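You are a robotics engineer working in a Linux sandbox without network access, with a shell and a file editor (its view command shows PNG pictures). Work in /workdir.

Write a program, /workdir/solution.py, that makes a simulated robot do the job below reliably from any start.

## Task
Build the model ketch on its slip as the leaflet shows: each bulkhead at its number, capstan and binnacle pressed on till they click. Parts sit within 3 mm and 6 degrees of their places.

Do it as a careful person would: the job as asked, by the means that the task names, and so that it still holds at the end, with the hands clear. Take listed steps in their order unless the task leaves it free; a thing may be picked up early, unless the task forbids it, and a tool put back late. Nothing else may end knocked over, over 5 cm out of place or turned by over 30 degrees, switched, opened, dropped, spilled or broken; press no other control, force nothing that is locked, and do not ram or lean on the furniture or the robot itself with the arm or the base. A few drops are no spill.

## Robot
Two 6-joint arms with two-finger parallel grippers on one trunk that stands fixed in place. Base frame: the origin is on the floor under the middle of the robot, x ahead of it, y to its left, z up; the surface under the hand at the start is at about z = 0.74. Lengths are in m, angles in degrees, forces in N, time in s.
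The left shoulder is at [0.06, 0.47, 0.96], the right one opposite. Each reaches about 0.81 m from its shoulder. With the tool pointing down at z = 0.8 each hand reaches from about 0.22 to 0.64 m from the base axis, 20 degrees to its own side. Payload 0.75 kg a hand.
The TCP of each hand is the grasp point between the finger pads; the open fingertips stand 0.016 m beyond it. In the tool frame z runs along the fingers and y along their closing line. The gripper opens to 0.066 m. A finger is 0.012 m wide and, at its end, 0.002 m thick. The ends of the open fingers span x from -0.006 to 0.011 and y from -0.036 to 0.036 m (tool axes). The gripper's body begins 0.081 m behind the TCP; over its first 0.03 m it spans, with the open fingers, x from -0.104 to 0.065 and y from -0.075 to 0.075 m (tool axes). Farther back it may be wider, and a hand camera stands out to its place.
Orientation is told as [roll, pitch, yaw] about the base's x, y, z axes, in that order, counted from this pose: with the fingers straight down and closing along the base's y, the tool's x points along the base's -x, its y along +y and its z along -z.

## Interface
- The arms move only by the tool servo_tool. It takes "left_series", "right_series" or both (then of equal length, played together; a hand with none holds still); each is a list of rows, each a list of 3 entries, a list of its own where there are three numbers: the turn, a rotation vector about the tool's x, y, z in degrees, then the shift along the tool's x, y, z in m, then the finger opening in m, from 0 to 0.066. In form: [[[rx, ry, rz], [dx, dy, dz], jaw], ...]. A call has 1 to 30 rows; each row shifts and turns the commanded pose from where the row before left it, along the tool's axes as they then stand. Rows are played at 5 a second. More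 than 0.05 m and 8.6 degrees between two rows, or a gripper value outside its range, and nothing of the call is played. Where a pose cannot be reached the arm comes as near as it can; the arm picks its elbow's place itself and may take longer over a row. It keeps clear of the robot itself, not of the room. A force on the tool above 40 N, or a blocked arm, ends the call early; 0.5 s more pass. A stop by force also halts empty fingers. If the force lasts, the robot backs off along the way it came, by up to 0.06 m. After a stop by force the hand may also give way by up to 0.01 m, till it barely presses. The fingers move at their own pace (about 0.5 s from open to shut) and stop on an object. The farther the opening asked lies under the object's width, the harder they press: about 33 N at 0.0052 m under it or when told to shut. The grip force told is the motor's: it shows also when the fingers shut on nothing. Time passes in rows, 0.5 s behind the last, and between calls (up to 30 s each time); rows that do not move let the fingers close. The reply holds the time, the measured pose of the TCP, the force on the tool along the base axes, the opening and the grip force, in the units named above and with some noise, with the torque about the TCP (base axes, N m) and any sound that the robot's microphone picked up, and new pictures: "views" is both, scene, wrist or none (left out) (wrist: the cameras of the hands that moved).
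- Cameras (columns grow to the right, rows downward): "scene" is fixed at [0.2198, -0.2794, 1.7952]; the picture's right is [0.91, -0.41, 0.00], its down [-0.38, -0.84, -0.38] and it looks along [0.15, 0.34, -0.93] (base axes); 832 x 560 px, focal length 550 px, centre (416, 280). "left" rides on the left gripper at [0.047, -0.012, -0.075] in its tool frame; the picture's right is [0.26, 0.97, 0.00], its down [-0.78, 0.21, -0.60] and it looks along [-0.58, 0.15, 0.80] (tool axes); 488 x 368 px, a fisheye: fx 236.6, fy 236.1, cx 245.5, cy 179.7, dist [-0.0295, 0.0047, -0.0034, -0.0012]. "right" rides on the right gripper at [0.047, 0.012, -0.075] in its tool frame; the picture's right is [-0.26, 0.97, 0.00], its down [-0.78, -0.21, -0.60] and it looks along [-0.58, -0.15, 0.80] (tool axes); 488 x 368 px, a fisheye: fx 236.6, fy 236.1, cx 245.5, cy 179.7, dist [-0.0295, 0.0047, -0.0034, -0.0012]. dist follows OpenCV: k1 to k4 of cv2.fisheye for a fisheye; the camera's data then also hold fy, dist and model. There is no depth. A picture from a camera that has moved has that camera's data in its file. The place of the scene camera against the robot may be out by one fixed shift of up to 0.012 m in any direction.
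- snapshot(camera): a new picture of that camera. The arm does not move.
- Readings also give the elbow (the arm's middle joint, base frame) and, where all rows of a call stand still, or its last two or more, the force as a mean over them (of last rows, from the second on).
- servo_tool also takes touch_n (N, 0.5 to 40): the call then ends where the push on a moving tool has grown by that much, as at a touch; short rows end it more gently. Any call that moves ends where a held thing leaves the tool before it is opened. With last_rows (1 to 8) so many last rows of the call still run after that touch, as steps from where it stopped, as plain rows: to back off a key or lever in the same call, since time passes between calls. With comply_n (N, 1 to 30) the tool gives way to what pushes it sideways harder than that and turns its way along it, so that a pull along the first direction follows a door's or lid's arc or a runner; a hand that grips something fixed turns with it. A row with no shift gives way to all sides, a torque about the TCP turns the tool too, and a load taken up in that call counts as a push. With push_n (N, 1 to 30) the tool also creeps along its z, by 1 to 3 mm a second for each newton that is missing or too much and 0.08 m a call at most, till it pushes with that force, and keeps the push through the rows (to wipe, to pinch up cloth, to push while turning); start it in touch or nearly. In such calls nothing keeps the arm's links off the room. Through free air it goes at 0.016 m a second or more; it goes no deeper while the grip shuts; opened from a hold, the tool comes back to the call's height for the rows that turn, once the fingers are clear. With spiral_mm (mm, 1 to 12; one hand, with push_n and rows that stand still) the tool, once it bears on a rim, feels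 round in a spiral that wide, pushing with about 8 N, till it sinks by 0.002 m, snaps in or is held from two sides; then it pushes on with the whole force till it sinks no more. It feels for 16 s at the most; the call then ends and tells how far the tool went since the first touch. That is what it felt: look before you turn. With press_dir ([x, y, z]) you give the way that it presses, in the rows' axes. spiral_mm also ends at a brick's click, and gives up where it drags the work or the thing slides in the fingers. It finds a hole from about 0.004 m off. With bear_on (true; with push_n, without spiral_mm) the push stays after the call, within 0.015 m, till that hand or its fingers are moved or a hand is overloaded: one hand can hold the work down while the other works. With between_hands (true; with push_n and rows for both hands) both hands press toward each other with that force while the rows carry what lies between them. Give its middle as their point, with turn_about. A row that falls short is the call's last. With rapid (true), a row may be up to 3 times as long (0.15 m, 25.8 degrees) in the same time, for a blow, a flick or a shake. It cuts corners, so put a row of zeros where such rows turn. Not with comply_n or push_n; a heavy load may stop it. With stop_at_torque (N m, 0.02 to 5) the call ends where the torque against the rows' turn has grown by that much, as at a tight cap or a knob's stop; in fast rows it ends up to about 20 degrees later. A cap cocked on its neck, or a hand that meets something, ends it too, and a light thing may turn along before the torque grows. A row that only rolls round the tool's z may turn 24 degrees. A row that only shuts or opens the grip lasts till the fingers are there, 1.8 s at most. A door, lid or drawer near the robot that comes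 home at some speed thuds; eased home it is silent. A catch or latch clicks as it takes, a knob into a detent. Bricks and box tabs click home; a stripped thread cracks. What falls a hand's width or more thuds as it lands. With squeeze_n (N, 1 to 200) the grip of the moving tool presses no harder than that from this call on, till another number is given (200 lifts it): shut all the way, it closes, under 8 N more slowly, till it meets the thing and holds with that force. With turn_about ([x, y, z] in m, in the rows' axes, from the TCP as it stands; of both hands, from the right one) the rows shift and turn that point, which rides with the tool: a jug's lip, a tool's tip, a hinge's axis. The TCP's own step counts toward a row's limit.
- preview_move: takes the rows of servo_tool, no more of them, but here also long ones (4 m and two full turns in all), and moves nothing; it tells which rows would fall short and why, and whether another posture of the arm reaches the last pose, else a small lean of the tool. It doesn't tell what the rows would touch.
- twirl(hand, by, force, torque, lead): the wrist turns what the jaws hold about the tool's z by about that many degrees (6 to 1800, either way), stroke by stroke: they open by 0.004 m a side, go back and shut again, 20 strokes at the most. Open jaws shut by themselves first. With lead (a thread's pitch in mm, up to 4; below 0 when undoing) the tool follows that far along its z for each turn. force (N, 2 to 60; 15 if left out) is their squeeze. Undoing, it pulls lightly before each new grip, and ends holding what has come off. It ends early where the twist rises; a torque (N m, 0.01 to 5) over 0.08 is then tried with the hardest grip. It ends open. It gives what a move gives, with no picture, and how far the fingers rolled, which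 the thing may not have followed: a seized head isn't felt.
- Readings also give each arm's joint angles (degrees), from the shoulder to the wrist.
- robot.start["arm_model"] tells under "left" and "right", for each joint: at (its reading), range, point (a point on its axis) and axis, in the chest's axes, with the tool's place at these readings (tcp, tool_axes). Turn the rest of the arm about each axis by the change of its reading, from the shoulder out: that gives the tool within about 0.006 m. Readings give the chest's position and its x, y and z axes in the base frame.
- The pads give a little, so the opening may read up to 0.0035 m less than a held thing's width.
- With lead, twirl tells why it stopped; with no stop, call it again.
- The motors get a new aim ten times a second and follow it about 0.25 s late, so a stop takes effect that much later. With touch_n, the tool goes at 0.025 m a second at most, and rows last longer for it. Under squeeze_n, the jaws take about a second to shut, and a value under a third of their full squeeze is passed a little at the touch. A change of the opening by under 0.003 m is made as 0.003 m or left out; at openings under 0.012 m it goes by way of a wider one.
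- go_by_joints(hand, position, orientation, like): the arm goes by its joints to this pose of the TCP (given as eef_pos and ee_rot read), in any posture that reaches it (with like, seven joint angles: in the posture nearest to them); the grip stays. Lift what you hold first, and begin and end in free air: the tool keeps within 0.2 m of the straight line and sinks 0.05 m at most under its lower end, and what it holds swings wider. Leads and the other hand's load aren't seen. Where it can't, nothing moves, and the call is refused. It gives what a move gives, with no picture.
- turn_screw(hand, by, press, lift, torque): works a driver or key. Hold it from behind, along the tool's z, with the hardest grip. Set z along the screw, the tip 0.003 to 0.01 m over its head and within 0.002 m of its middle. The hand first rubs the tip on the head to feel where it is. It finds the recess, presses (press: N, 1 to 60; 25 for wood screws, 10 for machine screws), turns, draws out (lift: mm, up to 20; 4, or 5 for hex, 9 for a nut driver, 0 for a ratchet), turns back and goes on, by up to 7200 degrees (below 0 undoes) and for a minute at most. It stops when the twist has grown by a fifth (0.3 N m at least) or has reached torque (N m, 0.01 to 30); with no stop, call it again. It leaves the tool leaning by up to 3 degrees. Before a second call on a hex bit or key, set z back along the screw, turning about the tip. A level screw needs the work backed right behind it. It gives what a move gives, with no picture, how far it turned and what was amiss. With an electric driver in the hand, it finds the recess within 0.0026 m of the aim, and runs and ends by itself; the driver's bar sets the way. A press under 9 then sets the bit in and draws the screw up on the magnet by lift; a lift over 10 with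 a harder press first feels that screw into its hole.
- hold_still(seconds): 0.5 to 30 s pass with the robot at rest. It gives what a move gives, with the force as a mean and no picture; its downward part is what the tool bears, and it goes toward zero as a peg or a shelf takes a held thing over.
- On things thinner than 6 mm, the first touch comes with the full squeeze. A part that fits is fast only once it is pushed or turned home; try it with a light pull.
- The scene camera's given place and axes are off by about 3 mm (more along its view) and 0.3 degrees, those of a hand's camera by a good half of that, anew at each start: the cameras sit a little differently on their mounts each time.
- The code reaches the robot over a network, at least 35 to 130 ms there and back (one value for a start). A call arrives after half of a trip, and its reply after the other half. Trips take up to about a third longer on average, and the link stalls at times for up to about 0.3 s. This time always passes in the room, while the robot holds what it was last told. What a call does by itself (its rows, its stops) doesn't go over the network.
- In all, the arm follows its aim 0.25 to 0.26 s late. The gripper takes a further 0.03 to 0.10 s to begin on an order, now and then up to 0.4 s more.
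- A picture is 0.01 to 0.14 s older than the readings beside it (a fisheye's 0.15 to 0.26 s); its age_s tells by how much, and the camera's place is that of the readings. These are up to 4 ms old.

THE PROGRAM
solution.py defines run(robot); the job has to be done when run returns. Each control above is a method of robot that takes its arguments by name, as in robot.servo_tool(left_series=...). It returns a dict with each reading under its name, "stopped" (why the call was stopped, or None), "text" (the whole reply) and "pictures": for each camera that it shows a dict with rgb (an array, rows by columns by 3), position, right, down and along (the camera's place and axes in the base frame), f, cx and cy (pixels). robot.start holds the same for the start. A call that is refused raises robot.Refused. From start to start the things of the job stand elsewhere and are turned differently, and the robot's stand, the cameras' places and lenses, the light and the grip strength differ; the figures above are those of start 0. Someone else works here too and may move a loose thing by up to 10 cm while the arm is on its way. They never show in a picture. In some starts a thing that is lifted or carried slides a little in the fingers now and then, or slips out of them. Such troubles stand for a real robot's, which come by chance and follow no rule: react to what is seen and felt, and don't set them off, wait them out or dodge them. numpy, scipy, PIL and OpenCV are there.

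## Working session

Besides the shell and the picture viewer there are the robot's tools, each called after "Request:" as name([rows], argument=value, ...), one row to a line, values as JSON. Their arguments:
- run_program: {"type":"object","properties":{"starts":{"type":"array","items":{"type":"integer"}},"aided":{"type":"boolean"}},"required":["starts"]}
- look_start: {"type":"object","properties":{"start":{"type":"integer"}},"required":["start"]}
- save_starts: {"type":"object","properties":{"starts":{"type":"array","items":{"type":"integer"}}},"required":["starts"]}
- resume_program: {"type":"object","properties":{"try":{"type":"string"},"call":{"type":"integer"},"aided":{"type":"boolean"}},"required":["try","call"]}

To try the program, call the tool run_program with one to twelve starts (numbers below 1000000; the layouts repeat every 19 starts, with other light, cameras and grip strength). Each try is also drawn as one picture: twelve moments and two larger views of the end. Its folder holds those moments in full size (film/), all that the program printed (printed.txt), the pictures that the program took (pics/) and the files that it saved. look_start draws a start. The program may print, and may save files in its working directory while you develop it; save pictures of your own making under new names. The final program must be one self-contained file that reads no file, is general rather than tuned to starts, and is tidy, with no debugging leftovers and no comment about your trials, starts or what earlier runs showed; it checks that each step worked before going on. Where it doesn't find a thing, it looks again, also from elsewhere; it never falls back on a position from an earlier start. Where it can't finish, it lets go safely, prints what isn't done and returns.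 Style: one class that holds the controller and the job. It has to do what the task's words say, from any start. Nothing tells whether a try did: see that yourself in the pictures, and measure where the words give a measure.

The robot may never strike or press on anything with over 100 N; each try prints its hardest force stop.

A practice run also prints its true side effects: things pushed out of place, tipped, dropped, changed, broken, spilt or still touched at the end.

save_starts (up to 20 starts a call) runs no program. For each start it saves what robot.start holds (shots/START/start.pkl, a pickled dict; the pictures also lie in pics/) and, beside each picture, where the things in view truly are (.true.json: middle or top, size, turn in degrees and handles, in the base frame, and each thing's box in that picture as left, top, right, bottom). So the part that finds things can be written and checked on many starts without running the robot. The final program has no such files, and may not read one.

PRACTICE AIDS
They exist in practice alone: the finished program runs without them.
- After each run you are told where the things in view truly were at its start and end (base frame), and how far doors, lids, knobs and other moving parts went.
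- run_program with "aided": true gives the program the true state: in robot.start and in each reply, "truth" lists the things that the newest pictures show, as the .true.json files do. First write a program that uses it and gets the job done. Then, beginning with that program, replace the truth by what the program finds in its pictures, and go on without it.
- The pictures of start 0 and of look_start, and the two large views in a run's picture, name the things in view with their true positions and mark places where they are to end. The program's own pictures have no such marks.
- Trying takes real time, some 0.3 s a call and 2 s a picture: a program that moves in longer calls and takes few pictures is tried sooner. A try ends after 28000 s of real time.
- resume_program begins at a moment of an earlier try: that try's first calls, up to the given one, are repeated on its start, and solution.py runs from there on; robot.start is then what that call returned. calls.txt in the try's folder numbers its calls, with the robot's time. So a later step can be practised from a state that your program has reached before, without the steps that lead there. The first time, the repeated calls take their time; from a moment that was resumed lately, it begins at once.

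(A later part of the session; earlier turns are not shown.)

```bash
cd /workdir && cat src/world.py src/kit.py
```

```text
SNAGS = 4


class KetchBuilder:
    """Builds the ketch: keeps an estimate of the arms, cameras and things, plans the moves and does the job."""

    def __init__(self, robot):
        self.robot = robot
        self.cov = np.zeros((0, 0))
        self.nodes = []
        self.task = None
        self.arms = {name: self.add_arm(name) for name in ('left', 'right')}
        self.read(robot.start)
        self.scene = self.add_node(name='scene', arm=None)
        self.put(self.scene, None, make_view(robot.start['pictures']['scene']).told, 8 * MM, 0.3 * DEG)
        self.things = {name: self.add_node(name=name, known=False, lost=True, touched=False, clicked=False, pressed=0,
                                           sights=(), tries=0, picks=0, snags=0, **kind)
                       for name, kind in make_kit().items()}
        self.bench, self.slip, self.rack, self.board, *self.parts = self.things.values()
        self.deck = self.things['deck']

    # ------------------------------------------------------------ the estimate
    # Cameras and things hang on an arm, on one another or on the room. One Kalman filter holds the errors of them all
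    # and of the arms' joint readings, so every picture of a known thing also calibrates the arm that took it.

    def add_node(self, size=6, **fields):
        slots = np.arange(size) + len(self.cov)
        self.cov = np.pad(self.cov, (0, size))
        self.nodes.append(Record(slots=slots, parent=None, local=np.eye(4), **fields))
        return self.nodes[-1]

    def add_arm(self, name):
        start = self.robot.start
        model, chest = start['arm_model'][name], np.array(start['chest position'])
        arm = self.add_node(12, name=name, shoulder=chest + model['point'][1], errors=np.zeros((2, 6)), q=None,
                            aim=None, synced=False, jaw=WIDEST, held=None, calibrated=False)
        self.cov[arm.slots, arm.slots] = np.r_[JOINT_OFFSETS, JOINT_WOBBLE] ** 2
        lens = make_view(start['pictures'][name])
        mount = inverse(read_pose(start[name + '_eef_pos'], start[name + '_ee_rot'])) @ lens.told
        arm.camera = self.add_node(name=name, arm=arm, lens=lens)
        self.put(arm.camera, arm, mount, 1.5 * MM, 0.2 * DEG)
        return arm

    def read(self, reply):
        """Take in the readings of a reply."""
        for name, arm in self.arms.items():
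            self.set_joints(arm, read_pose(reply[name + '_eef_pos'], reply[name + '_ee_rot']))
            arm.width = reply[name + '_width']
        if self.task and any(sound in reply['text'] for sound in ('snap', 'click')):
            self.task.clicked = True
        self.reply = reply

    def set_joints(self, arm, tool):
        """The part of a joint's error that depends on the posture is forgotten as the arm moves."""
        q = solve_joints(arm.shoulder, tool)
        kept = 1.0 if arm.q is None else np.exp(-np.linalg.norm(q - arm.q) / (60 * DEG))
        slots = arm.slots[6:]
        self.cov[slots] *= kept
        self.cov[:, slots] *= kept
        self.cov[slots, slots] += (1 - kept ** 2) * JOINT_WOBBLE ** 2
        arm.errors[1] *= kept
        arm.q = q

    @staticmethod
    def joints(arm):
        """The true joint angles."""
        return arm.q + arm.errors.sum(0)

    def place(self, node):
        if node is None:
            return np.eye(4)
        if hasattr(node, 'shoulder'):
            return arm_frames(node.shoulder, self.joints(node)).tool
        return self.place(node.parent) @ node.local

    def put(self, node, parent, local, shift, angle, pivot=None):
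        """Start a node's estimate afresh; shift and angle are its standard deviations in the parent's axes."""
        node.parent, node.local, node.known, node.lost = parent, local, True, False
        self.cov[node.slots] = self.cov[:, node.slots] = 0
        self.loosen(node, shift, angle, pivot)

    def hang(self, node, parent, shift, angle):
        """Hang a node on another parent, where it is."""
        self.put(node, parent, inverse(self.place(parent)) @ self.place(node), shift, angle)

    def loosen(self, node, shift, angle, pivot=None):
        """Allow that the node has shifted, and turned about a point of its parent; a round thing's spin never shows."""
        spread = swing(node.local, node.local[:3, 3] if pivot is None else pivot, shift, angle)
        if len(getattr(node, 'turns', ())) > 2:
            spread[3:] -= np.outer(node.local[:3, 2], node.local[:3, 2] @ spread[3:])
        self.cov[np.ix_(node.slots, node.slots)] += spread @ spread.T

    def motions(self, node, point):
        """How each of the filter's errors shifts and turns a point that rides on the node."""
        out = np.zeros((6, len(self.cov)))
        while node is not None:
            if hasattr(node, 'shoulder'):
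                frames = arm_frames(node.shoulder, self.joints(node))
                out[:, node.slots] = np.tile(np.c_[np.cross(frames.axes, point - frames.points), frames.axes].T, 2)
            else:
                axes = self.place(node.parent)[:3, :3]
                out[:3, node.slots[:3]] = out[3:, node.slots[3:]] = axes
                out[:3, node.slots[3:]] = np.cross(axes.T, point - self.place(node)[:3, 3]).T
            node = node.parent
        return out

    def correct(self, errors):
        for node in self.nodes:
            if hasattr(node, 'shoulder'):
                node.errors += errors[node.slots].reshape(2, 6)
            else:
                node.local = nudged(node.local, errors[node.slots])

    # ------------------------------------------------------------ looking

    def known(self, *but):
        return [thing for thing in self.things.values() if thing.known and not any(thing is other for other in but)]

    def shapes(self, *but):
        return [(thing.shape, self.place(thing)) for thing in self.known(self.bench, *but)]

    def set_screens(self, view):
        """Bring the view's pose up to date and note what the hands hide in it."""
        view.pose = self.place(view.camera)
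        view.screens = [screen for arm in self.arms.values() for screen in self.screens(arm, own=arm is view.camera.arm)]

    def screens(self, arm, q=None, own=False):
        frames = arm_frames(arm.shoulder, self.joints(arm) if q is None else q)
        return [(hand_screen(round(arm.width, 3), own), frames.tool)] + [(FOREARM, frames.forearm)] * (not own)

    def measure(self, view, thing, least=None):
        """Fit a thing to a picture and, if it fits, let the filter learn from it."""
        for final in (False, True):
            self.set_screens(view)
            prior = self.place(thing)
            motions = self.motions(thing, prior[:3, 3]) - self.motions(view.camera, prior[:3, 3])
            cov = motions @ self.cov @ motions.T + np.diag(MODEL_ERROR ** 2)
            fit = match_shape(view, thing.shape, prior, np.linalg.cholesky(cov), self.shapes(thing))
            fit.good = fit.count >= 15 and fit.share >= (least or thing.least)
            if not fit.good:
                return fit
            gain, step = self.cov @ motions.T @ np.linalg.inv(cov), difference(fit.pose, prior)
            self.correct(gain @ step)
            if final or np.linalg.norm(step[3:]) < 1.5 * DEG:
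                self.cov -= gain @ (cov - fit.cov) @ gain.T
                self.cov = (self.cov + self.cov.T) / 2
                self.set_screens(view)
                return fit

    def snap(self, camera):
        view = make_view(self.robot.snapshot(camera=camera.name)['pictures'][camera.name])
        view.camera = camera
        return view

    def observe(self, view, *things):
        """Measure things and what they stand on; tells for each whether it was seen (None: out of sight)."""
        links = []
        for thing in things:
            line = []
            while thing is not None and not hasattr(thing, 'shoulder'):
                line, thing = [thing] + line, thing.parent
            links += [link for link in line if not any(link is other for other in links)]
        fits = {thing.name: self.measure(view, thing) for thing in links}
        return {name: True if fit.good else False if fit.count >= 30 else None for name, fit in fits.items()}


# ---------------------------------------------------------------- the kit
# Sizes in mm. Each thing's frame has its origin in the middle of its foot, z up and x toward the bow.

TABLE = 0.74
MAT = 8
STATIONS = 116 - 42.0 * np.arange(7)
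HALF_BEAMS = (25, 40, 49, 53, 51, 45, 35)
RACK_PLACES = 44.0 * np.arange(-3, 4)
KEEL_TOP, DECK_TOP, HATCH_TOP = 85.7, 4.0, 16.2
BOW_PIN, STERN_PIN = 95.0, -115.0
FORE_STEP, AFT_STEP = 53.0, -73.0
SIDE_VIEW = (X, Z, -Y)
NUMBER_COLOURS = ('red', 'orange', 'yellow', 'green', 'blue', 'purple', 'white')


def pin(x, radius, foot, top):
    return lathe([(radius, foot), (radius, top - 2.7), (0.56 * radius, top)], x, 0, 12, True)


def rounded(half_x, half_y, radius):
    angle = np.radians([0, 30, 60, 90])
    corner = np.c_[half_x - radius + radius * np.cos(angle), half_y - radius + radius * np.sin(angle)]
    return np.r_[corner, corner[::-1] * (-1, 1), -corner, corner[::-1] * (1, -1)]


def slip_shape():
    top, low = KEEL_TOP, 59.8
    body = [(-157, low), (-157, 54.5), (-147, 16), (137, 16), (155.5, 50.5), (157.4, low)]
    stem = [(166.2, 101.8), (153.2, 101.8), (149.1, top)]
    slots = [(x + side * half, z) for x in STATIONS
             for side, half, z in ((1, 4.3, top), (1, 3.07, top - 2.5), (1, 3.07, low),
                                   (-1, 3.07, low), (-1, 3.07, top - 2.5), (-1, 4.3, top))]
    ends = np.r_[152.5, STATIONS, -160.4]
    teeth = [rectangle(a + 3.4, b - 3.4, low, top) for a, b in zip(ends[1:], ends)]
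    pieces = [box(-189.6, 189.6, -50.15, 50.15, 0, 16),
              prism(body[1:5] + stem + slots + [(-157, top)], -2.91, 2.91, SIDE_VIEW,
                    [body, stem + [body[-1], (149.1, low)]] + teeth)]
    for side in (-1, 1):
        pieces += [mark(rectangle(x - 12.14, x + 12.14, side * 23.77, side * 48.05), 16) for x in STATIONS]
        pieces += [box(-151, 139.7, side * 2.91, side * 4.0, 16, 29.1), box(-151, 139.7, side * 2.91, side * 18.1, 16, 17.4)]
        pieces += [box(x - 8.86, x + 8.86, side * 2.91, side * 8.8, 52, top) for x in (FORE_STEP, AFT_STEP)]
    return join(*pieces, pin(BOW_PIN, 2.5, top, 101), pin(STERN_PIN, 2.5, top, 101))


def rack_shape():
    ribs = [box(x + side * 3.45, x + side * 9.6, -35.1, 35.1, MAT, 20.4) for x in RACK_PLACES for side in (-1, 1)]
    return join(prism(rounded(159.8, 79.7, 6), 0, MAT), *ribs)


def board_shape():
    return join(prism(rounded(164.8, 109.7, 6), 0, MAT), box(72, 148, -81, -55, MAT, 30))


def bench_room():
    """The bench's slab, the wall at its left end, and the room that the leaflet, the cloths and the next bench take up."""
    leaflet = prism([(-45, 0), (110, 280), (400, 280), (400, 0)], -240, 220, SIDE_VIEW)
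    cloths = prism([(20, 0), (75, 55), (400, 55), (400, 0)], -600, 600, SIDE_VIEW)
    return join(box(-900, 900, -1200, 700, -50, 0), box(-900, 900, 592, 700, 0, 900), leaflet, cloths, box(-150, 400, -1200, -630, 0, 140))


def bulkhead_shape(beam):
    side = [(3.1, 24), (3.1, 3), (4.5, 0), (12, 0), (0.56 * beam, 11.6), (0.924 * beam, 34.7), (beam, 50)]
    wing = side[1:] + [(3.1, 50)]
    parts = [wing, [(-y, z) for y, z in wing], rectangle(-4, 4, 24, 50)]
    plate = prism(side + [(-y, z) for y, z in side[::-1]], -3.1, 3.1, (Y, Z, X), parts)
    tabs = [mark(rectangle(-12, 12, 27.7, 50), 3.1, (Y, Z, face)) for face in (X, -X)]
    return join(plate, *tabs, mark(rectangle(-3.1, 3.1, -12, 12), 50))


def deck_shape():
    side = [(149.4, 3), (137, 13.3), *zip(STATIONS, HALF_BEAMS), (-155, 29)]
    holes = [mark(circle(x, 0, r), DECK_TOP) for x, r in ((STERN_PIN, 2.8), (BOW_PIN, 3.4), (AFT_STEP, 5.3), (FORE_STEP, 5.3))]
    pins = [pin(x, 2.8, DECK_TOP, 13.2) for x in (-49, -27)] + [pin(x, 2.3, HATCH_TOP, 23.5) for x in (7, 29)]
    return join(prism(side + [(x, -y) for x, y in side[::-1]], 0, DECK_TOP),
                box(-0.8, 37.2, -15, 15, DECK_TOP, HATCH_TOP), *holes, *pins)


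def cabin_shape():
    roof = [(20.6, 22.5), (-20.6, 22.5)] + [(20.6 * y, 26.4 - 2.5 * y * y) for y in np.linspace(-1, 1, 7)]
    portholes = [mark(circle(x, 12.7, 2.9, 10), 19, (X, Z, face)) for x in (-12, 0, 12) for face in (Y, -Y)]
    return join(box(-21, 21, -19, 19, 0, 22.5), prism(roof, -22.7, 22.7, (Y, Z, X)), *portholes)


def dinghy_shape():
    angle = np.arange(24) * np.pi / 12
    along, across = np.cos(angle), np.sign(np.sin(angle)) * np.abs(np.sin(angle)) ** 1.34
    rings = [np.c_[a * along, b * across, np.full(24, z)]
             for a, b, z in ((23.4, 12.1, 0), (24, 12.55, 3), (23.6, 12.4, 7), (22.9, 10.4, 11), (21, 4.4, 15.6))]
    return join(loft(rings, True), box(-20.8, 20.8, -0.9, 0.9, 15.6, 16))


def capstan_shape():
    profile = [(11, 0), (11, 3.7), (7.6, 7), (7.2, 18), (10.9, 18.01), (10.9, 24), (5.5, 25.5), (0.5, 26)]
    return join(lathe(profile), mark(circle(0, 0, 3.4), 0, (Y, X, -Z)))


def binnacle_shape():
    profile = [(9, 0), (9, 3), (6.7, 3.01), (6.7, 20.2), (8.9, 20.21), (8.9, 24), (7.6, 28), (5.1, 30.8), (0.5, 32.1)]
    return join(lathe(profile), mark(circle(0, 0, 2.5), 0, (Y, X, -Z)))


def mast_shape(height, collar):
    return join(lathe([(5, 0), (5, 60), (4.5, collar), (3.4, height)], count=16),
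                lathe([(8.2, collar - 1.4), (8.2, collar + 1.4)], count=16), lathe([(4.4, height), (4.4, height + 2.4)], count=16))


def coat(colour, shape, count=24, key=False, outlined=False, cover=()):
    """Points of one colour, spread over those faces of a shape that no block covers. A key is a spot to search for;
    an outlined coat is not surrounded by its colour."""
    faces = [(b.corners[hull.simplices], hull.equations[:, :3]) for b in shape.blocks for hull in [ConvexHull(b.corners)]]
    corners, normals = (np.concatenate(v) for v in zip(*faces))
    area = np.linalg.norm(np.cross(corners[:, 1] - corners[:, 0], corners[:, 2] - corners[:, 0]), axis=1)
    for b in [*shape.blocks, *cover]:
        area[((corners.mean(1) + 0.1 * MM * normals) @ b.normals.T + b.offsets < 0).all(1)] = 0
    face = np.searchsorted(np.cumsum(area), (np.arange(count) + 0.5) / count * area.sum())
    points = np.einsum('nk,nkd->nd', np.random.default_rng(0).dirichlet((1, 1, 1), count), corners[face])
    corners = corners.reshape(-1, 3)
    corners = corners[ConvexHull(corners).vertices]
    return Record(colour=colour, points=points, normals=normals[face], corners=corners[::len(corners) // 50 + 1], key=key,
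                  outlined=outlined, area=area.sum() / 2, centre=(corners.min(0) + corners.max(0)) / 2, size=np.median(np.ptp(corners, axis=0)))


def make_coats():
    """The colours by which each thing is found."""
    def mat(x, y, *more):
        rim = [box(-x, x, side * (y - 9), side * y, 7, 8) for side in (-1, 1)] + [box(side * (x - 7), side * x, -y, y, 7, 8) for side in (-1, 1)]
        return [coat('mat', join(*rim), 120, True, True), *more]

    def mast(height, collar):
        return [coat('spar', lathe([(4.5, 0), (3.4, height)], count=8), 60, outlined=True),
                coat('white', lathe([(8.2, collar - 1.4), (8.2, collar + 1.4)], count=8), 16, True)]

    squares = [coat(colour, box(x - 11, x + 11, side * 25, side * 47, 15.9, 16), 12, colour in ('red', 'blue'))
               for x, colour in zip(STATIONS, NUMBER_COLOURS) for side in (-1, 1)]
    coats = {'bench': [coat('bench', box(-395, -380, -596, 596, -1, 0), 120)],
             'slip': squares + [coat('brown', join(box(-188, -160, -50, 50, 15.9, 16), box(160, 188, -50, 50, 15.9, 16)), 80)],
             'rack': mat(159.8, 79.7, coat('wood', join(*[box(x - 9, x + 9, -34, 34, 20, 20.4) for x in RACK_PLACES]), 40)),
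             'board': mat(164.8, 109.7, coat('wood', box(72, 148, -81, -55, 29.9, 30)), coat('mat', box(-150, 60, -75, -25, 7.9, 8), 60)),
             'deck': [coat('mahogany', box(-0.8, 37.2, -15, 15, DECK_TOP, HATCH_TOP), 40, True, True),
                      coat('wood', Record(blocks=deck_shape().blocks[:1]), 120, outlined=True)],
             'capstan': [coat('iron', capstan_shape(), 80, True, True)],
             'binnacle': [coat('brass', binnacle_shape(), 80, True, True)],
             'cabin': [coat('white', box(-22.7, 22.7, -20.4, 20.4, 25.9, 26), 80, True, True),
                       coat('mahogany', box(-21, 21, -18.8, 18.8, 0, 22.6), 40, True, True, cabin_shape().blocks[1:])],
             'dinghy': [coat('white', Record(blocks=dinghy_shape().blocks[:1]), 80, True, True)],
             'short mast': mast(136, 106.2), 'tall mast': mast(186, 142.9)}
    for k, (colour, beam) in enumerate(zip(NUMBER_COLOURS, HALF_BEAMS)):
        legs = [box(-3.1, 3.1, side * 5, side * 0.5 * beam, 14, 26) for side in (-1, 1)]
        wings = [box(-3.1, 3.1, side * 14, side * 0.9 * beam, 36, 48) for side in (-1, 1)]
        coats[f'bulkhead {k + 1}'] = [coat(colour, box(-3.1, 3.1, -12, 12, 27.7, 50), 48, True, True), coat('wood', join(*legs, *wings), 30)]
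    return coats


def pinches(point, closing, width, tilts, depths, cost=0.0, ahead=-Z):
    """Grasps as (pose, width, cost). They close along a line through a point; the fingers point ahead but for a tilt
    about that line, and their tips reach by one of the depths beyond the point."""
    grasps = []
    for tilt in tilts:
        along = turn(closing * tilt * DEG) @ ahead
        for across in (closing, -closing):
            axes = np.column_stack([np.cross(across, along), across, along])
            unseen = 0.3 * (axes[:2, 0] @ point[:2] > 0)
            grasps += [(pose((point + along * (depth - FINGERTIP / MM)) * MM, axes), width * MM,
                        cost + unseen + 0.6 * (min(abs(tilt), 90) / 60) ** 2 + 0.06 * (depths[0] - depth))
                       for depth in depths]
    return grasps


def slip_ends():
    """The grasps of the keel's ends, which stay free under the deck."""
    grasps = pinches((161, 0, 94), Y, 6, (0, 20, 40, 60), (6,)) + pinches((-152, 0, 46), Y, 6, (-42, -50, -60), (5,))
    return np.array([tool for tool, _, _ in grasps])


def stances(shape, downs):
    """The poses in which a shape lies on a level top with one of these directions down."""
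    corners = np.concatenate([b.corners for b in shape.blocks])
    tips = [Rotation.align_vectors([-Z], [down])[0].as_matrix() for down in downs]
    middle = (corners.min(0) + corners.max(0)) / 2
    return np.array([pose(np.r_[-(tip @ middle)[:2], -(corners @ tip[2]).min()], tip) for tip in tips])


def make_kit():
    """The bases and the parts, the parts in the leaflet's order."""
    tilts, steep = (0, 12, 25, 35, 45), (0, 15, 28, 40, 52, 65, 78, 90, 110, 135)
    both = tilts + tuple(-tilt for tilt in tilts[1:])

    def kind(shape, grasps=(), turns=1, host=None, x=0, z=0, entry=(0, 0), downs=(-Z,), clicks=False, twin=None, store=None,
             least=0.5, top=None):
        """A thing looks the same in so many turns about its z, and much the same when turned over by twin. A part has its
        seat on a host; entry tells how high over the seat it is still clear of it, and how high it is already caught.
        Its store is a base with places that hold such parts. At least that share of its edges shows in a picture. Its top
        is the point on which it can be pressed."""
        turns = np.array([flat_pose(0, 0, 0, 2 * np.pi * k / turns) for k in range(turns)])
        poses, widths, costs = map(np.array, zip(*grasps or [(np.eye(4), 0, 0)]))
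        return dict(shape=shape, solid=solid(shape.blocks), turns=turns, stances=stances(shape, downs), host=host,
                    grasps=Record(poses=turns[:, None] @ poses, widths=widths, costs=costs),
                    seat=pose((x * MM, 0, z * MM)), entry=entry[0] * MM, caught=entry[1] * MM, clicks=clicks,
                    twin=twin, store=store, least=least, top=Z * shape.a[:, 2].max() if top is None else np.array(top) * MM)

    def bulkhead(x, beam):
        grasps = [grasp for y in (18, 25) if y < beam - 6
                  for grasp in pinches((0, y, 41), X, 6, (10, 0, -15, -25, -35, -45), (8, 5), 0.02 * (y - 18))]
        grasps += pinches((0, 18, 41), X, 6, (-70, -110, -150), (6,), 0.5) + pinches((0, 8, 25), Z, 50, (0, 25, -25), (1.5, -0.5), 1, -X)
        return kind(bulkhead_shape(beam), grasps, 2, 'slip', x, KEEL_TOP - 50, (50, 19), (X, -X, -Z),
                    store=('rack', [(place, 0, MAT) for place in RACK_PLACES]))

    def fitting(shape, head, width, x):
        height = shape.a[:, 2].max() / MM
        grasps = pinches((0, 0, head), Y, width, steep, (11, 8, 5)) + pinches((0, 0, 2), Y, width, (0, 35, 70, 95, 120), (6, 3.5), 1, Z)
        grasps += pinches((0, 0, height / 2), Z, height, (0, 25, -25), (6, 3.5), 1, -X)
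        return kind(shape, grasps, 16, 'slip', x, KEEL_TOP + DECK_TOP, (12, 6), (-Z, X, -X, Z), True, pose(Z * height * MM, turn(X * np.pi)),
                    least=0.35)

    def mast(height, collar, x):
        grasps = pinches((0, 0, collar + 15), Y, 8.4, steep, (12, 4), collar / 80)
        grasps += [grasp for z in (70, collar - 24) for grasp in pinches((0, 0, z), Y, 9.6, steep[3:], (12, 3.5), (z - 70) / 50)]
        return kind(mast_shape(height, collar), grasps, 16, 'deck', x, 56 - KEEL_TOP, (34, 24), (X, -X, -Z),
                    store=('board', [(85, -68, MAT), (135, -68, MAT)]), least=0.4)

    handles = ((11, 6), (-31, 6), (FORE_STEP, 17.7), (AFT_STEP, 17.7))
    kit = {'bench': dict(kind(bench_room()), shape=mark(rectangle(-395.8, 395.8, -596.6, 596.6), 0)),
           'slip': kind(slip_shape(), [g for x, w in handles for g in pinches((x, 0, 78), Y, w, both, (12, 7), abs(x) / 60)]),
           'rack': kind(rack_shape(), [g for x in RACK_PLACES for g in pinches((x, 0, 17), X, 19, both, (7, 4), abs(x) / 100)]),
           'board': kind(board_shape(), twin=flat_pose(0, 0, 0, np.pi))}
    kit |= {f'bulkhead {k + 1}': bulkhead(x, beam) for k, (x, beam) in enumerate(zip(STATIONS, HALF_BEAMS))}
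    hatch = pinches((18, 0, 12), Y, 30, both, (6, 3)) + pinches((18, 0, 12), X, 38, both, (6, 3))
    house = [grasp for closing, roof, walls in ((X, 45.4, 42), (Y, 40.8, 38)) for grasp in
             pinches((0, 0, 24), closing, roof, tilts + (60, 80), (12, 7)) + pinches((0, 0, 8), closing, walls, (0, 30, 60, 90), (6,), 1, Z)]
    boat = [grasp for depths, cost in (((3.5, 2), 0), ((0,), 1.3), ((-3,), 3)) for closing, width, more in ((Y, 25, 0), (X, 47.5, 0.6))
            for grasp in pinches((0, 0, 6), closing, width, tilts + (60,), depths, cost + more)]
    boat += pinches((0, 0, 3), Y, 25.5, (0, 30, 60), (5,), 1, Z) + pinches((0, 0, 3), X, 47.5, (0, 30, 60), (5,), 1, Z)
    kit['deck'] = kind(deck_shape(), hatch, 1, 'slip', 0, KEEL_TOP, (16, 10), twin=flat_pose(36 * MM, 0, 0, np.pi),
                       top=(18, 0, HATCH_TOP))
    kit['capstan'] = fitting(capstan_shape(), 20, 22, BOW_PIN)
    kit['binnacle'] = fitting(binnacle_shape(), 23, 18, STERN_PIN)
    kit['cabin'] = kind(cabin_shape(), house, 2, 'deck', -38, DECK_TOP, (10, 4.5), (-Z, X, Y, Z), twin=flat_pose(0, 0, 0, np.pi / 2))
    kit['dinghy'] = kind(dinghy_shape(), boat, 2, 'deck', 18, HATCH_TOP + 1.6, (6.5, 2.5), (-Z, Z))
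    kit['short mast'] = mast(136, 106.2, AFT_STEP)
    kit['tall mast'] = mast(186, 142.9, FORE_STEP)
    coats = make_coats()
    return {name: dict(fields, coats=coats.get(name, ())) for name, fields in kit.items()}
```

```bash
cd /workdir && cat dev/m10.py; cat dev/c45.py; python3 dev/c45.py 033 100 101 107 | cut -c1-200 | head -150
```

```text
class Drop(Dev):
    drop=None
    def follow(s,arm,path,**k):
        if arm.held and s.drop and s.drop[0]==arm.held.name and len(path)>4:
            s.drop[1]-=1
            if s.drop[1]<0:
                cut=max(2,int(len(path)*s.drop[2])); s.drop=None
                super().follow(arm,path[:cut],rest=0)
                s.note('DROP',arm.held.name,brief(s.place(arm.held)))
                arm.jaw=min(arm.width+.012,WIDEST); s.play(arm,[],rest=2); arm.jaw=0.; s.play(arm,[],rest=2)
                arm.aim,arm.synced=arm_frames(arm.shoulder,arm.q).tool,False
                raise RuntimeError('dropped')
        super().follow(arm,path,**k)
def run(robot):
    d=Drop(robot)
    try:
        rng=np.random.default_rng(int(1e4*abs(robot.start['left_eef_pos'][0]+3*robot.start['right_eef_pos'][1]))+SEED)
        d.survey(); ok=[]
        b=list(rng.permutation(7)[:2]); ps=[d.parts[k] for k in sorted(b)]+d.parts[7:]
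        d.parts=ps
        for p in ps:
            d.drop=[p.name,int(rng.random()<.75),rng.uniform(.2,.95)] if rng.random()<(.35 if p is d.deck else .7) else None
            good=d.mount(p); ok.append((p.name,good))
            for a in d.arms.values():
                if a.held: d.persist(a.held,lambda q: not d.holder(q),lambda q: d.set_aside(d.holder(q)),4)
            if p is d.deck and not good: break
        d.note('UNDONE',[n for n,g in ok if not g])
    except Exception: d.note(traceback.format_exc())
    d.save(); print('\n'*3000)
SEED=0
# compact view of drop episodes
import sys,re,glob
for d in sorted(glob.glob(f'/workdir/runs/{sys.argv[1]}_start*')):
    if sys.argv[2:] and d.split('_start')[1] not in sys.argv[2:]: continue
    print('==',d.split('_start')[1]); seq=[]; n0=0
    for l in open(d+'/log.txt'):
        m=re.match(r'\[(\d+)\] (.*)',l.strip())
        if not m:
            if 'Error' in l: print('!!',l[:150])
            continue
        n,t=m[1],m[2].replace('bulkhead ','b')
        if t.startswith('== checkpoint'): seq=[]; n0=int(n)
        elif t.startswith('DROP'): seq.append('DROP'+t[t.find('('):].replace('0.','.'))
        elif t.startswith('TROUBLE') and 'dropped' not in t: seq.append(n+':'+re.sub(r"TROUBLE \w+\(.|.\)$|the ","",t)[:44])
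        elif t.startswith('found'): seq.append('found'+re.sub(r' +',' ',t[t.find('('):t.rfind(' ')]).replace('0.','.'))
        elif t.startswith('examine'): seq.append('x')
        elif t.startswith(('hand_over','put_down','set_aside','drag','press_on')): seq.append(t.split()[0])
        elif t.startswith(('MOUNTED','FAILED')):
            if any('DROP' in s for s in seq) or t[0]=='F':
                ded=[s for i,s in enumerate(seq) if i==0 or s.split(':')[-1]!=seq[i-1].split(':')[-1]]
                print('  ',t[:t.find('[')],'+%d'%(int(n)-n0),' '.join(ded)[:520])
== 100
   MOUNTED binnacle  +75 DROP(.618 -.362 .782 y64 t55) x found(.622 -.365 .761 y-0 t62) [-2.3 -1.2 .2] hand_over
   MOUNTED cabin  +96 DROP(.416 -.187 .818 y-152 t32) x found(.364 -.144 .766 y173 t1) [-2.2 -.4 -.5] 462:cabin is not where it was x found(.364 -.143 .765 y173 t1) [-2. -.2 -1. ] hand_over
   FAILED dinghy  +63 537:right arm stopped short: stopped in row 3 (r x found(.498 -.319 .750 y87 t2) [-2. -.4 1.6] set_aside put_down x found(.455 -.202 .749 y150 t8) [-2. -2.4 .7] set_aside 590:no 
   FAILED short mast  +116 599:fingers missed short mast x 641:short mast is nowhere to be seen x 671:short mast is nowhere to be seen x 706:short mast is nowhere to be seen
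   FAILED tall mast  +100 710:fingers landed on something by tall mast x 743:tall mast is nowhere to be seen x 775:tall mast is nowhere to be seen x 806:tall mast is nowhere to be seen
== 101
   MOUNTED b4  +64 70:b4 is not where it was found(.528 .376 .748 y0 t0) [-89.9 1.2 -.3] DROP(.528 .377 .766 y0 t0)
   MOUNTED b6  +82 DROP(.459 .275 .850 y144 t3) x found(.457 .271 .748 y-37 t48) [-.5 .9 -.8]
   FAILED binnacle  +37 367:binnacle is not where it was x found(.653 -.432 .748 y-61 t87) [ 4. 2.8 -.3] 388:right arm stopped short: stopped in row 6 (r x found(.700 -.385 .747 y128 t87) [ 3.9 3.8 -1
   FAILED cabin  +158 401:cabin is not where it was x 502:cabin is nowhere to be seen x found(.338 .091 .756 y-86 t3) [ 88.9 54.7 -12.2] 557:no way to take cabin
   MOUNTED dinghy  +91 559:dinghy is not where it was x found(.392 -.506 .744 y-28 t17) [ 4.9 -.8 -1.3] DROP(.421 -.412 .865 y-176 t12) x found(.409 -.424 .764 y-32 t15) [4.9 .2 .1] hand_over
   FAILED tall mast  +30 896:tall mast is nowhere to be seen x 919:tall mast is nowhere to be seen
== 107
   MOUNTED b2  +57 DROP(.556 .370 .759 y-4 t0)
   MOUNTED capstan  +66 DROP(.453 -.227 .831 y58 t25) x found(.450 -.205 .758 y4 t89) [ 3.7 3.5 -.4]
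   MOUNTED binnacle  +89 hand_over DROP(.352 -.041 .982 y116 t47) x found(.348 -.022 .838 y179 t89) [ 1. 1.7 -.4] hand_over
   MOUNTED cabin  +63 DROP(.329 -.403 .775 y-21 t15) x found(.340 -.435 .758 y141 t86) [ 4.7 2.9 -1.5]
   MOUNTED dinghy  +95 DROP(.347 -.030 .907 y-62 t12) x found(.343 -.031 .831 y109 t4) [3.8 1.3 .8] 460:left arm stopped short: stopped in row 4 (le x found(.358 -.045 .832 y-38 t1) [2. 2.3 1.7]
   MOUNTED short mast  +46 DROP(.543 -.356 .754 y135 t1)
   FAILED tall mast  +56 574:fingers landed on something by tall mast 593:tall mast is nowhere to be seen
```

```bash
cd /workdir && awk -F'[][]' '$2>=495 && $2<=612' runs/033_start100/log.txt | cut -c1-210 | head -90; ls runs/033_start100 runs/033_start100/film
```

```text
[516] feel True 4 [ 0.4 -0.1  4.9] q3 42
[527] MOUNTED cabin [ 0.2 -0.1 -0.5] [-0.1  0.4  0.2] sim 1199 cpu 317
[527] == checkpoint dinghy
[527] plan_carry dinghy -> [None inf] 0.1s
[527] plan_stand slip list -> None 29.3s
[527] plan_carry dinghy -> [None inf] 0.1s
[527] plan_pick dinghy -> [[right 1 1 (0.000 0.000 0.000 y0 t0)] 0.38] 0.3s
[537] REPLY servo_tool stopped in row 3 (right hand): the held thing left the tool; the commanded pose is now the measured one ['stopped in row 3 (right hand): the held thing left the tool; the commanded pose i
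[537] TROUBLE RuntimeError('the right arm stopped short: stopped in row 3 (right hand): the held thing left the tool; the commanded pose is now the measured one')
[544] examine rec dinghy rec (0.498 -0.320 0.750 y-90 t0)
[550] found dinghy (0.498 -0.319 0.750 y87 t2) [-2.  -0.4  1.6] 4s
[550] plan_carry dinghy -> [None inf] 0.1s
[550] plan_stand slip list -> None 27.2s
[550] plan_carry dinghy -> [None inf] 0.1s
[550] plan_pick dinghy -> [[right 0 3 (0.000 0.000 0.000 y0 t0)] 0.35] 0.3s
[560] plan_relay right dinghy (0.000 0.000 0.020 y0 t0) 0.02 arr -> [(0.455 -0.203 0.748 y-30 t0) 20.65] 1.2s
[560] plan_detour right dinghy (0.000 0.000 0.020 y0 t0) 0.02 -> None 1.6s
[560] set_aside right
[560] plan_relay right dinghy (0.000 0.000 0.020 y0 t0) 0.02 arr -> [(0.455 -0.203 0.748 y-30 t0) 20.65] 1.2s
[560] put_down right dinghy (0.455 -0.203 0.748 y-30 t0)
[573] examine rec dinghy rec (0.454 -0.202 0.766 y150 t0)
[579] found dinghy (0.455 -0.202 0.749 y150 t8) [-2.  -2.4  0.7] 4s
[579] plan_carry dinghy -> [None inf] 0.1s
[579] plan_stand slip list -> None 24.5s
[579] plan_carry dinghy -> [None inf] 0.1s
[579] plan_pick dinghy -> [[right 0 29 (0.000 0.000 0.000 y0 t0)] 0.64] 0.3s
[590] plan_relay right dinghy (0.000 -0.001 0.017 y90 t12) 0.05 arr -> [None inf] 0.5s
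[590] plan_detour right dinghy (0.000 -0.001 0.017 y90 t12) 0.05 -> None 0.8s
[590] set_aside right
[590] plan_relay right dinghy (0.000 -0.001 0.017 y90 t12) 0.05 arr -> [None inf] 0.5s
[590] TROUBLE LookupError('no place to put down the dinghy')
[590] plan_relay right dinghy (0.000 -0.001 0.017 y90 t12) 0.05 arr -> [None inf] 0.5s
[590] plan_detour right dinghy (0.000 -0.001 0.017 y90 t12) 0.05 -> None 0.9s
[590] set_aside right
[590] plan_relay right dinghy (0.000 -0.001 0.017 y90 t12) 0.05 arr -> [None inf] 0.5s
[590] TROUBLE LookupError('no place to put down the dinghy')
[590] FAILED dinghy [ -36.  -210.6  -22.8] [-0.1  0.2 11.4] sim 1422 cpu 426
[590] set_aside right
[590] plan_relay right dinghy (0.000 -0.001 0.017 y90 t12) 0.05 arr -> [None inf] 0.5s
[590] TROUBLE LookupError('no place to put down the dinghy')
[590] == checkpoint short mast
[590] plan_carry short mast -> [[right 7 68] 1.96] 0.9s
[599] TROUBLE RuntimeError('the fingers missed the short mast')
[603] examine rec short mast rec (0.668 0.033 0.652 y-64 t0)
[608] examine rec short mast rec (0.667 0.038 0.652 y-64 t0)
runs/033_start100:
calls.txt
cp_binnacle.pkl
cp_bulkhead2.pkl
cp_bulkhead4.pkl
cp_cabin.pkl
cp_capstan.pkl
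cp_deck.pkl
cp_dinghy.pkl
cp_shortmast.pkl
cp_survey.pkl
cp_tallmast.pkl
film
film.png
log.txt
pics
printed.txt
shots.pkl
solution.py
steps.txt
truth.pkl

runs/033_start100/film:
00_0s.png
01_56s.png
02_170s.png
03_272s.png
04_516s.png
05_773s.png
06_1046s.png
07_1265s.png
08_1545s.png
09_1732s.png
10_1947s.png
11_2022s.png
```

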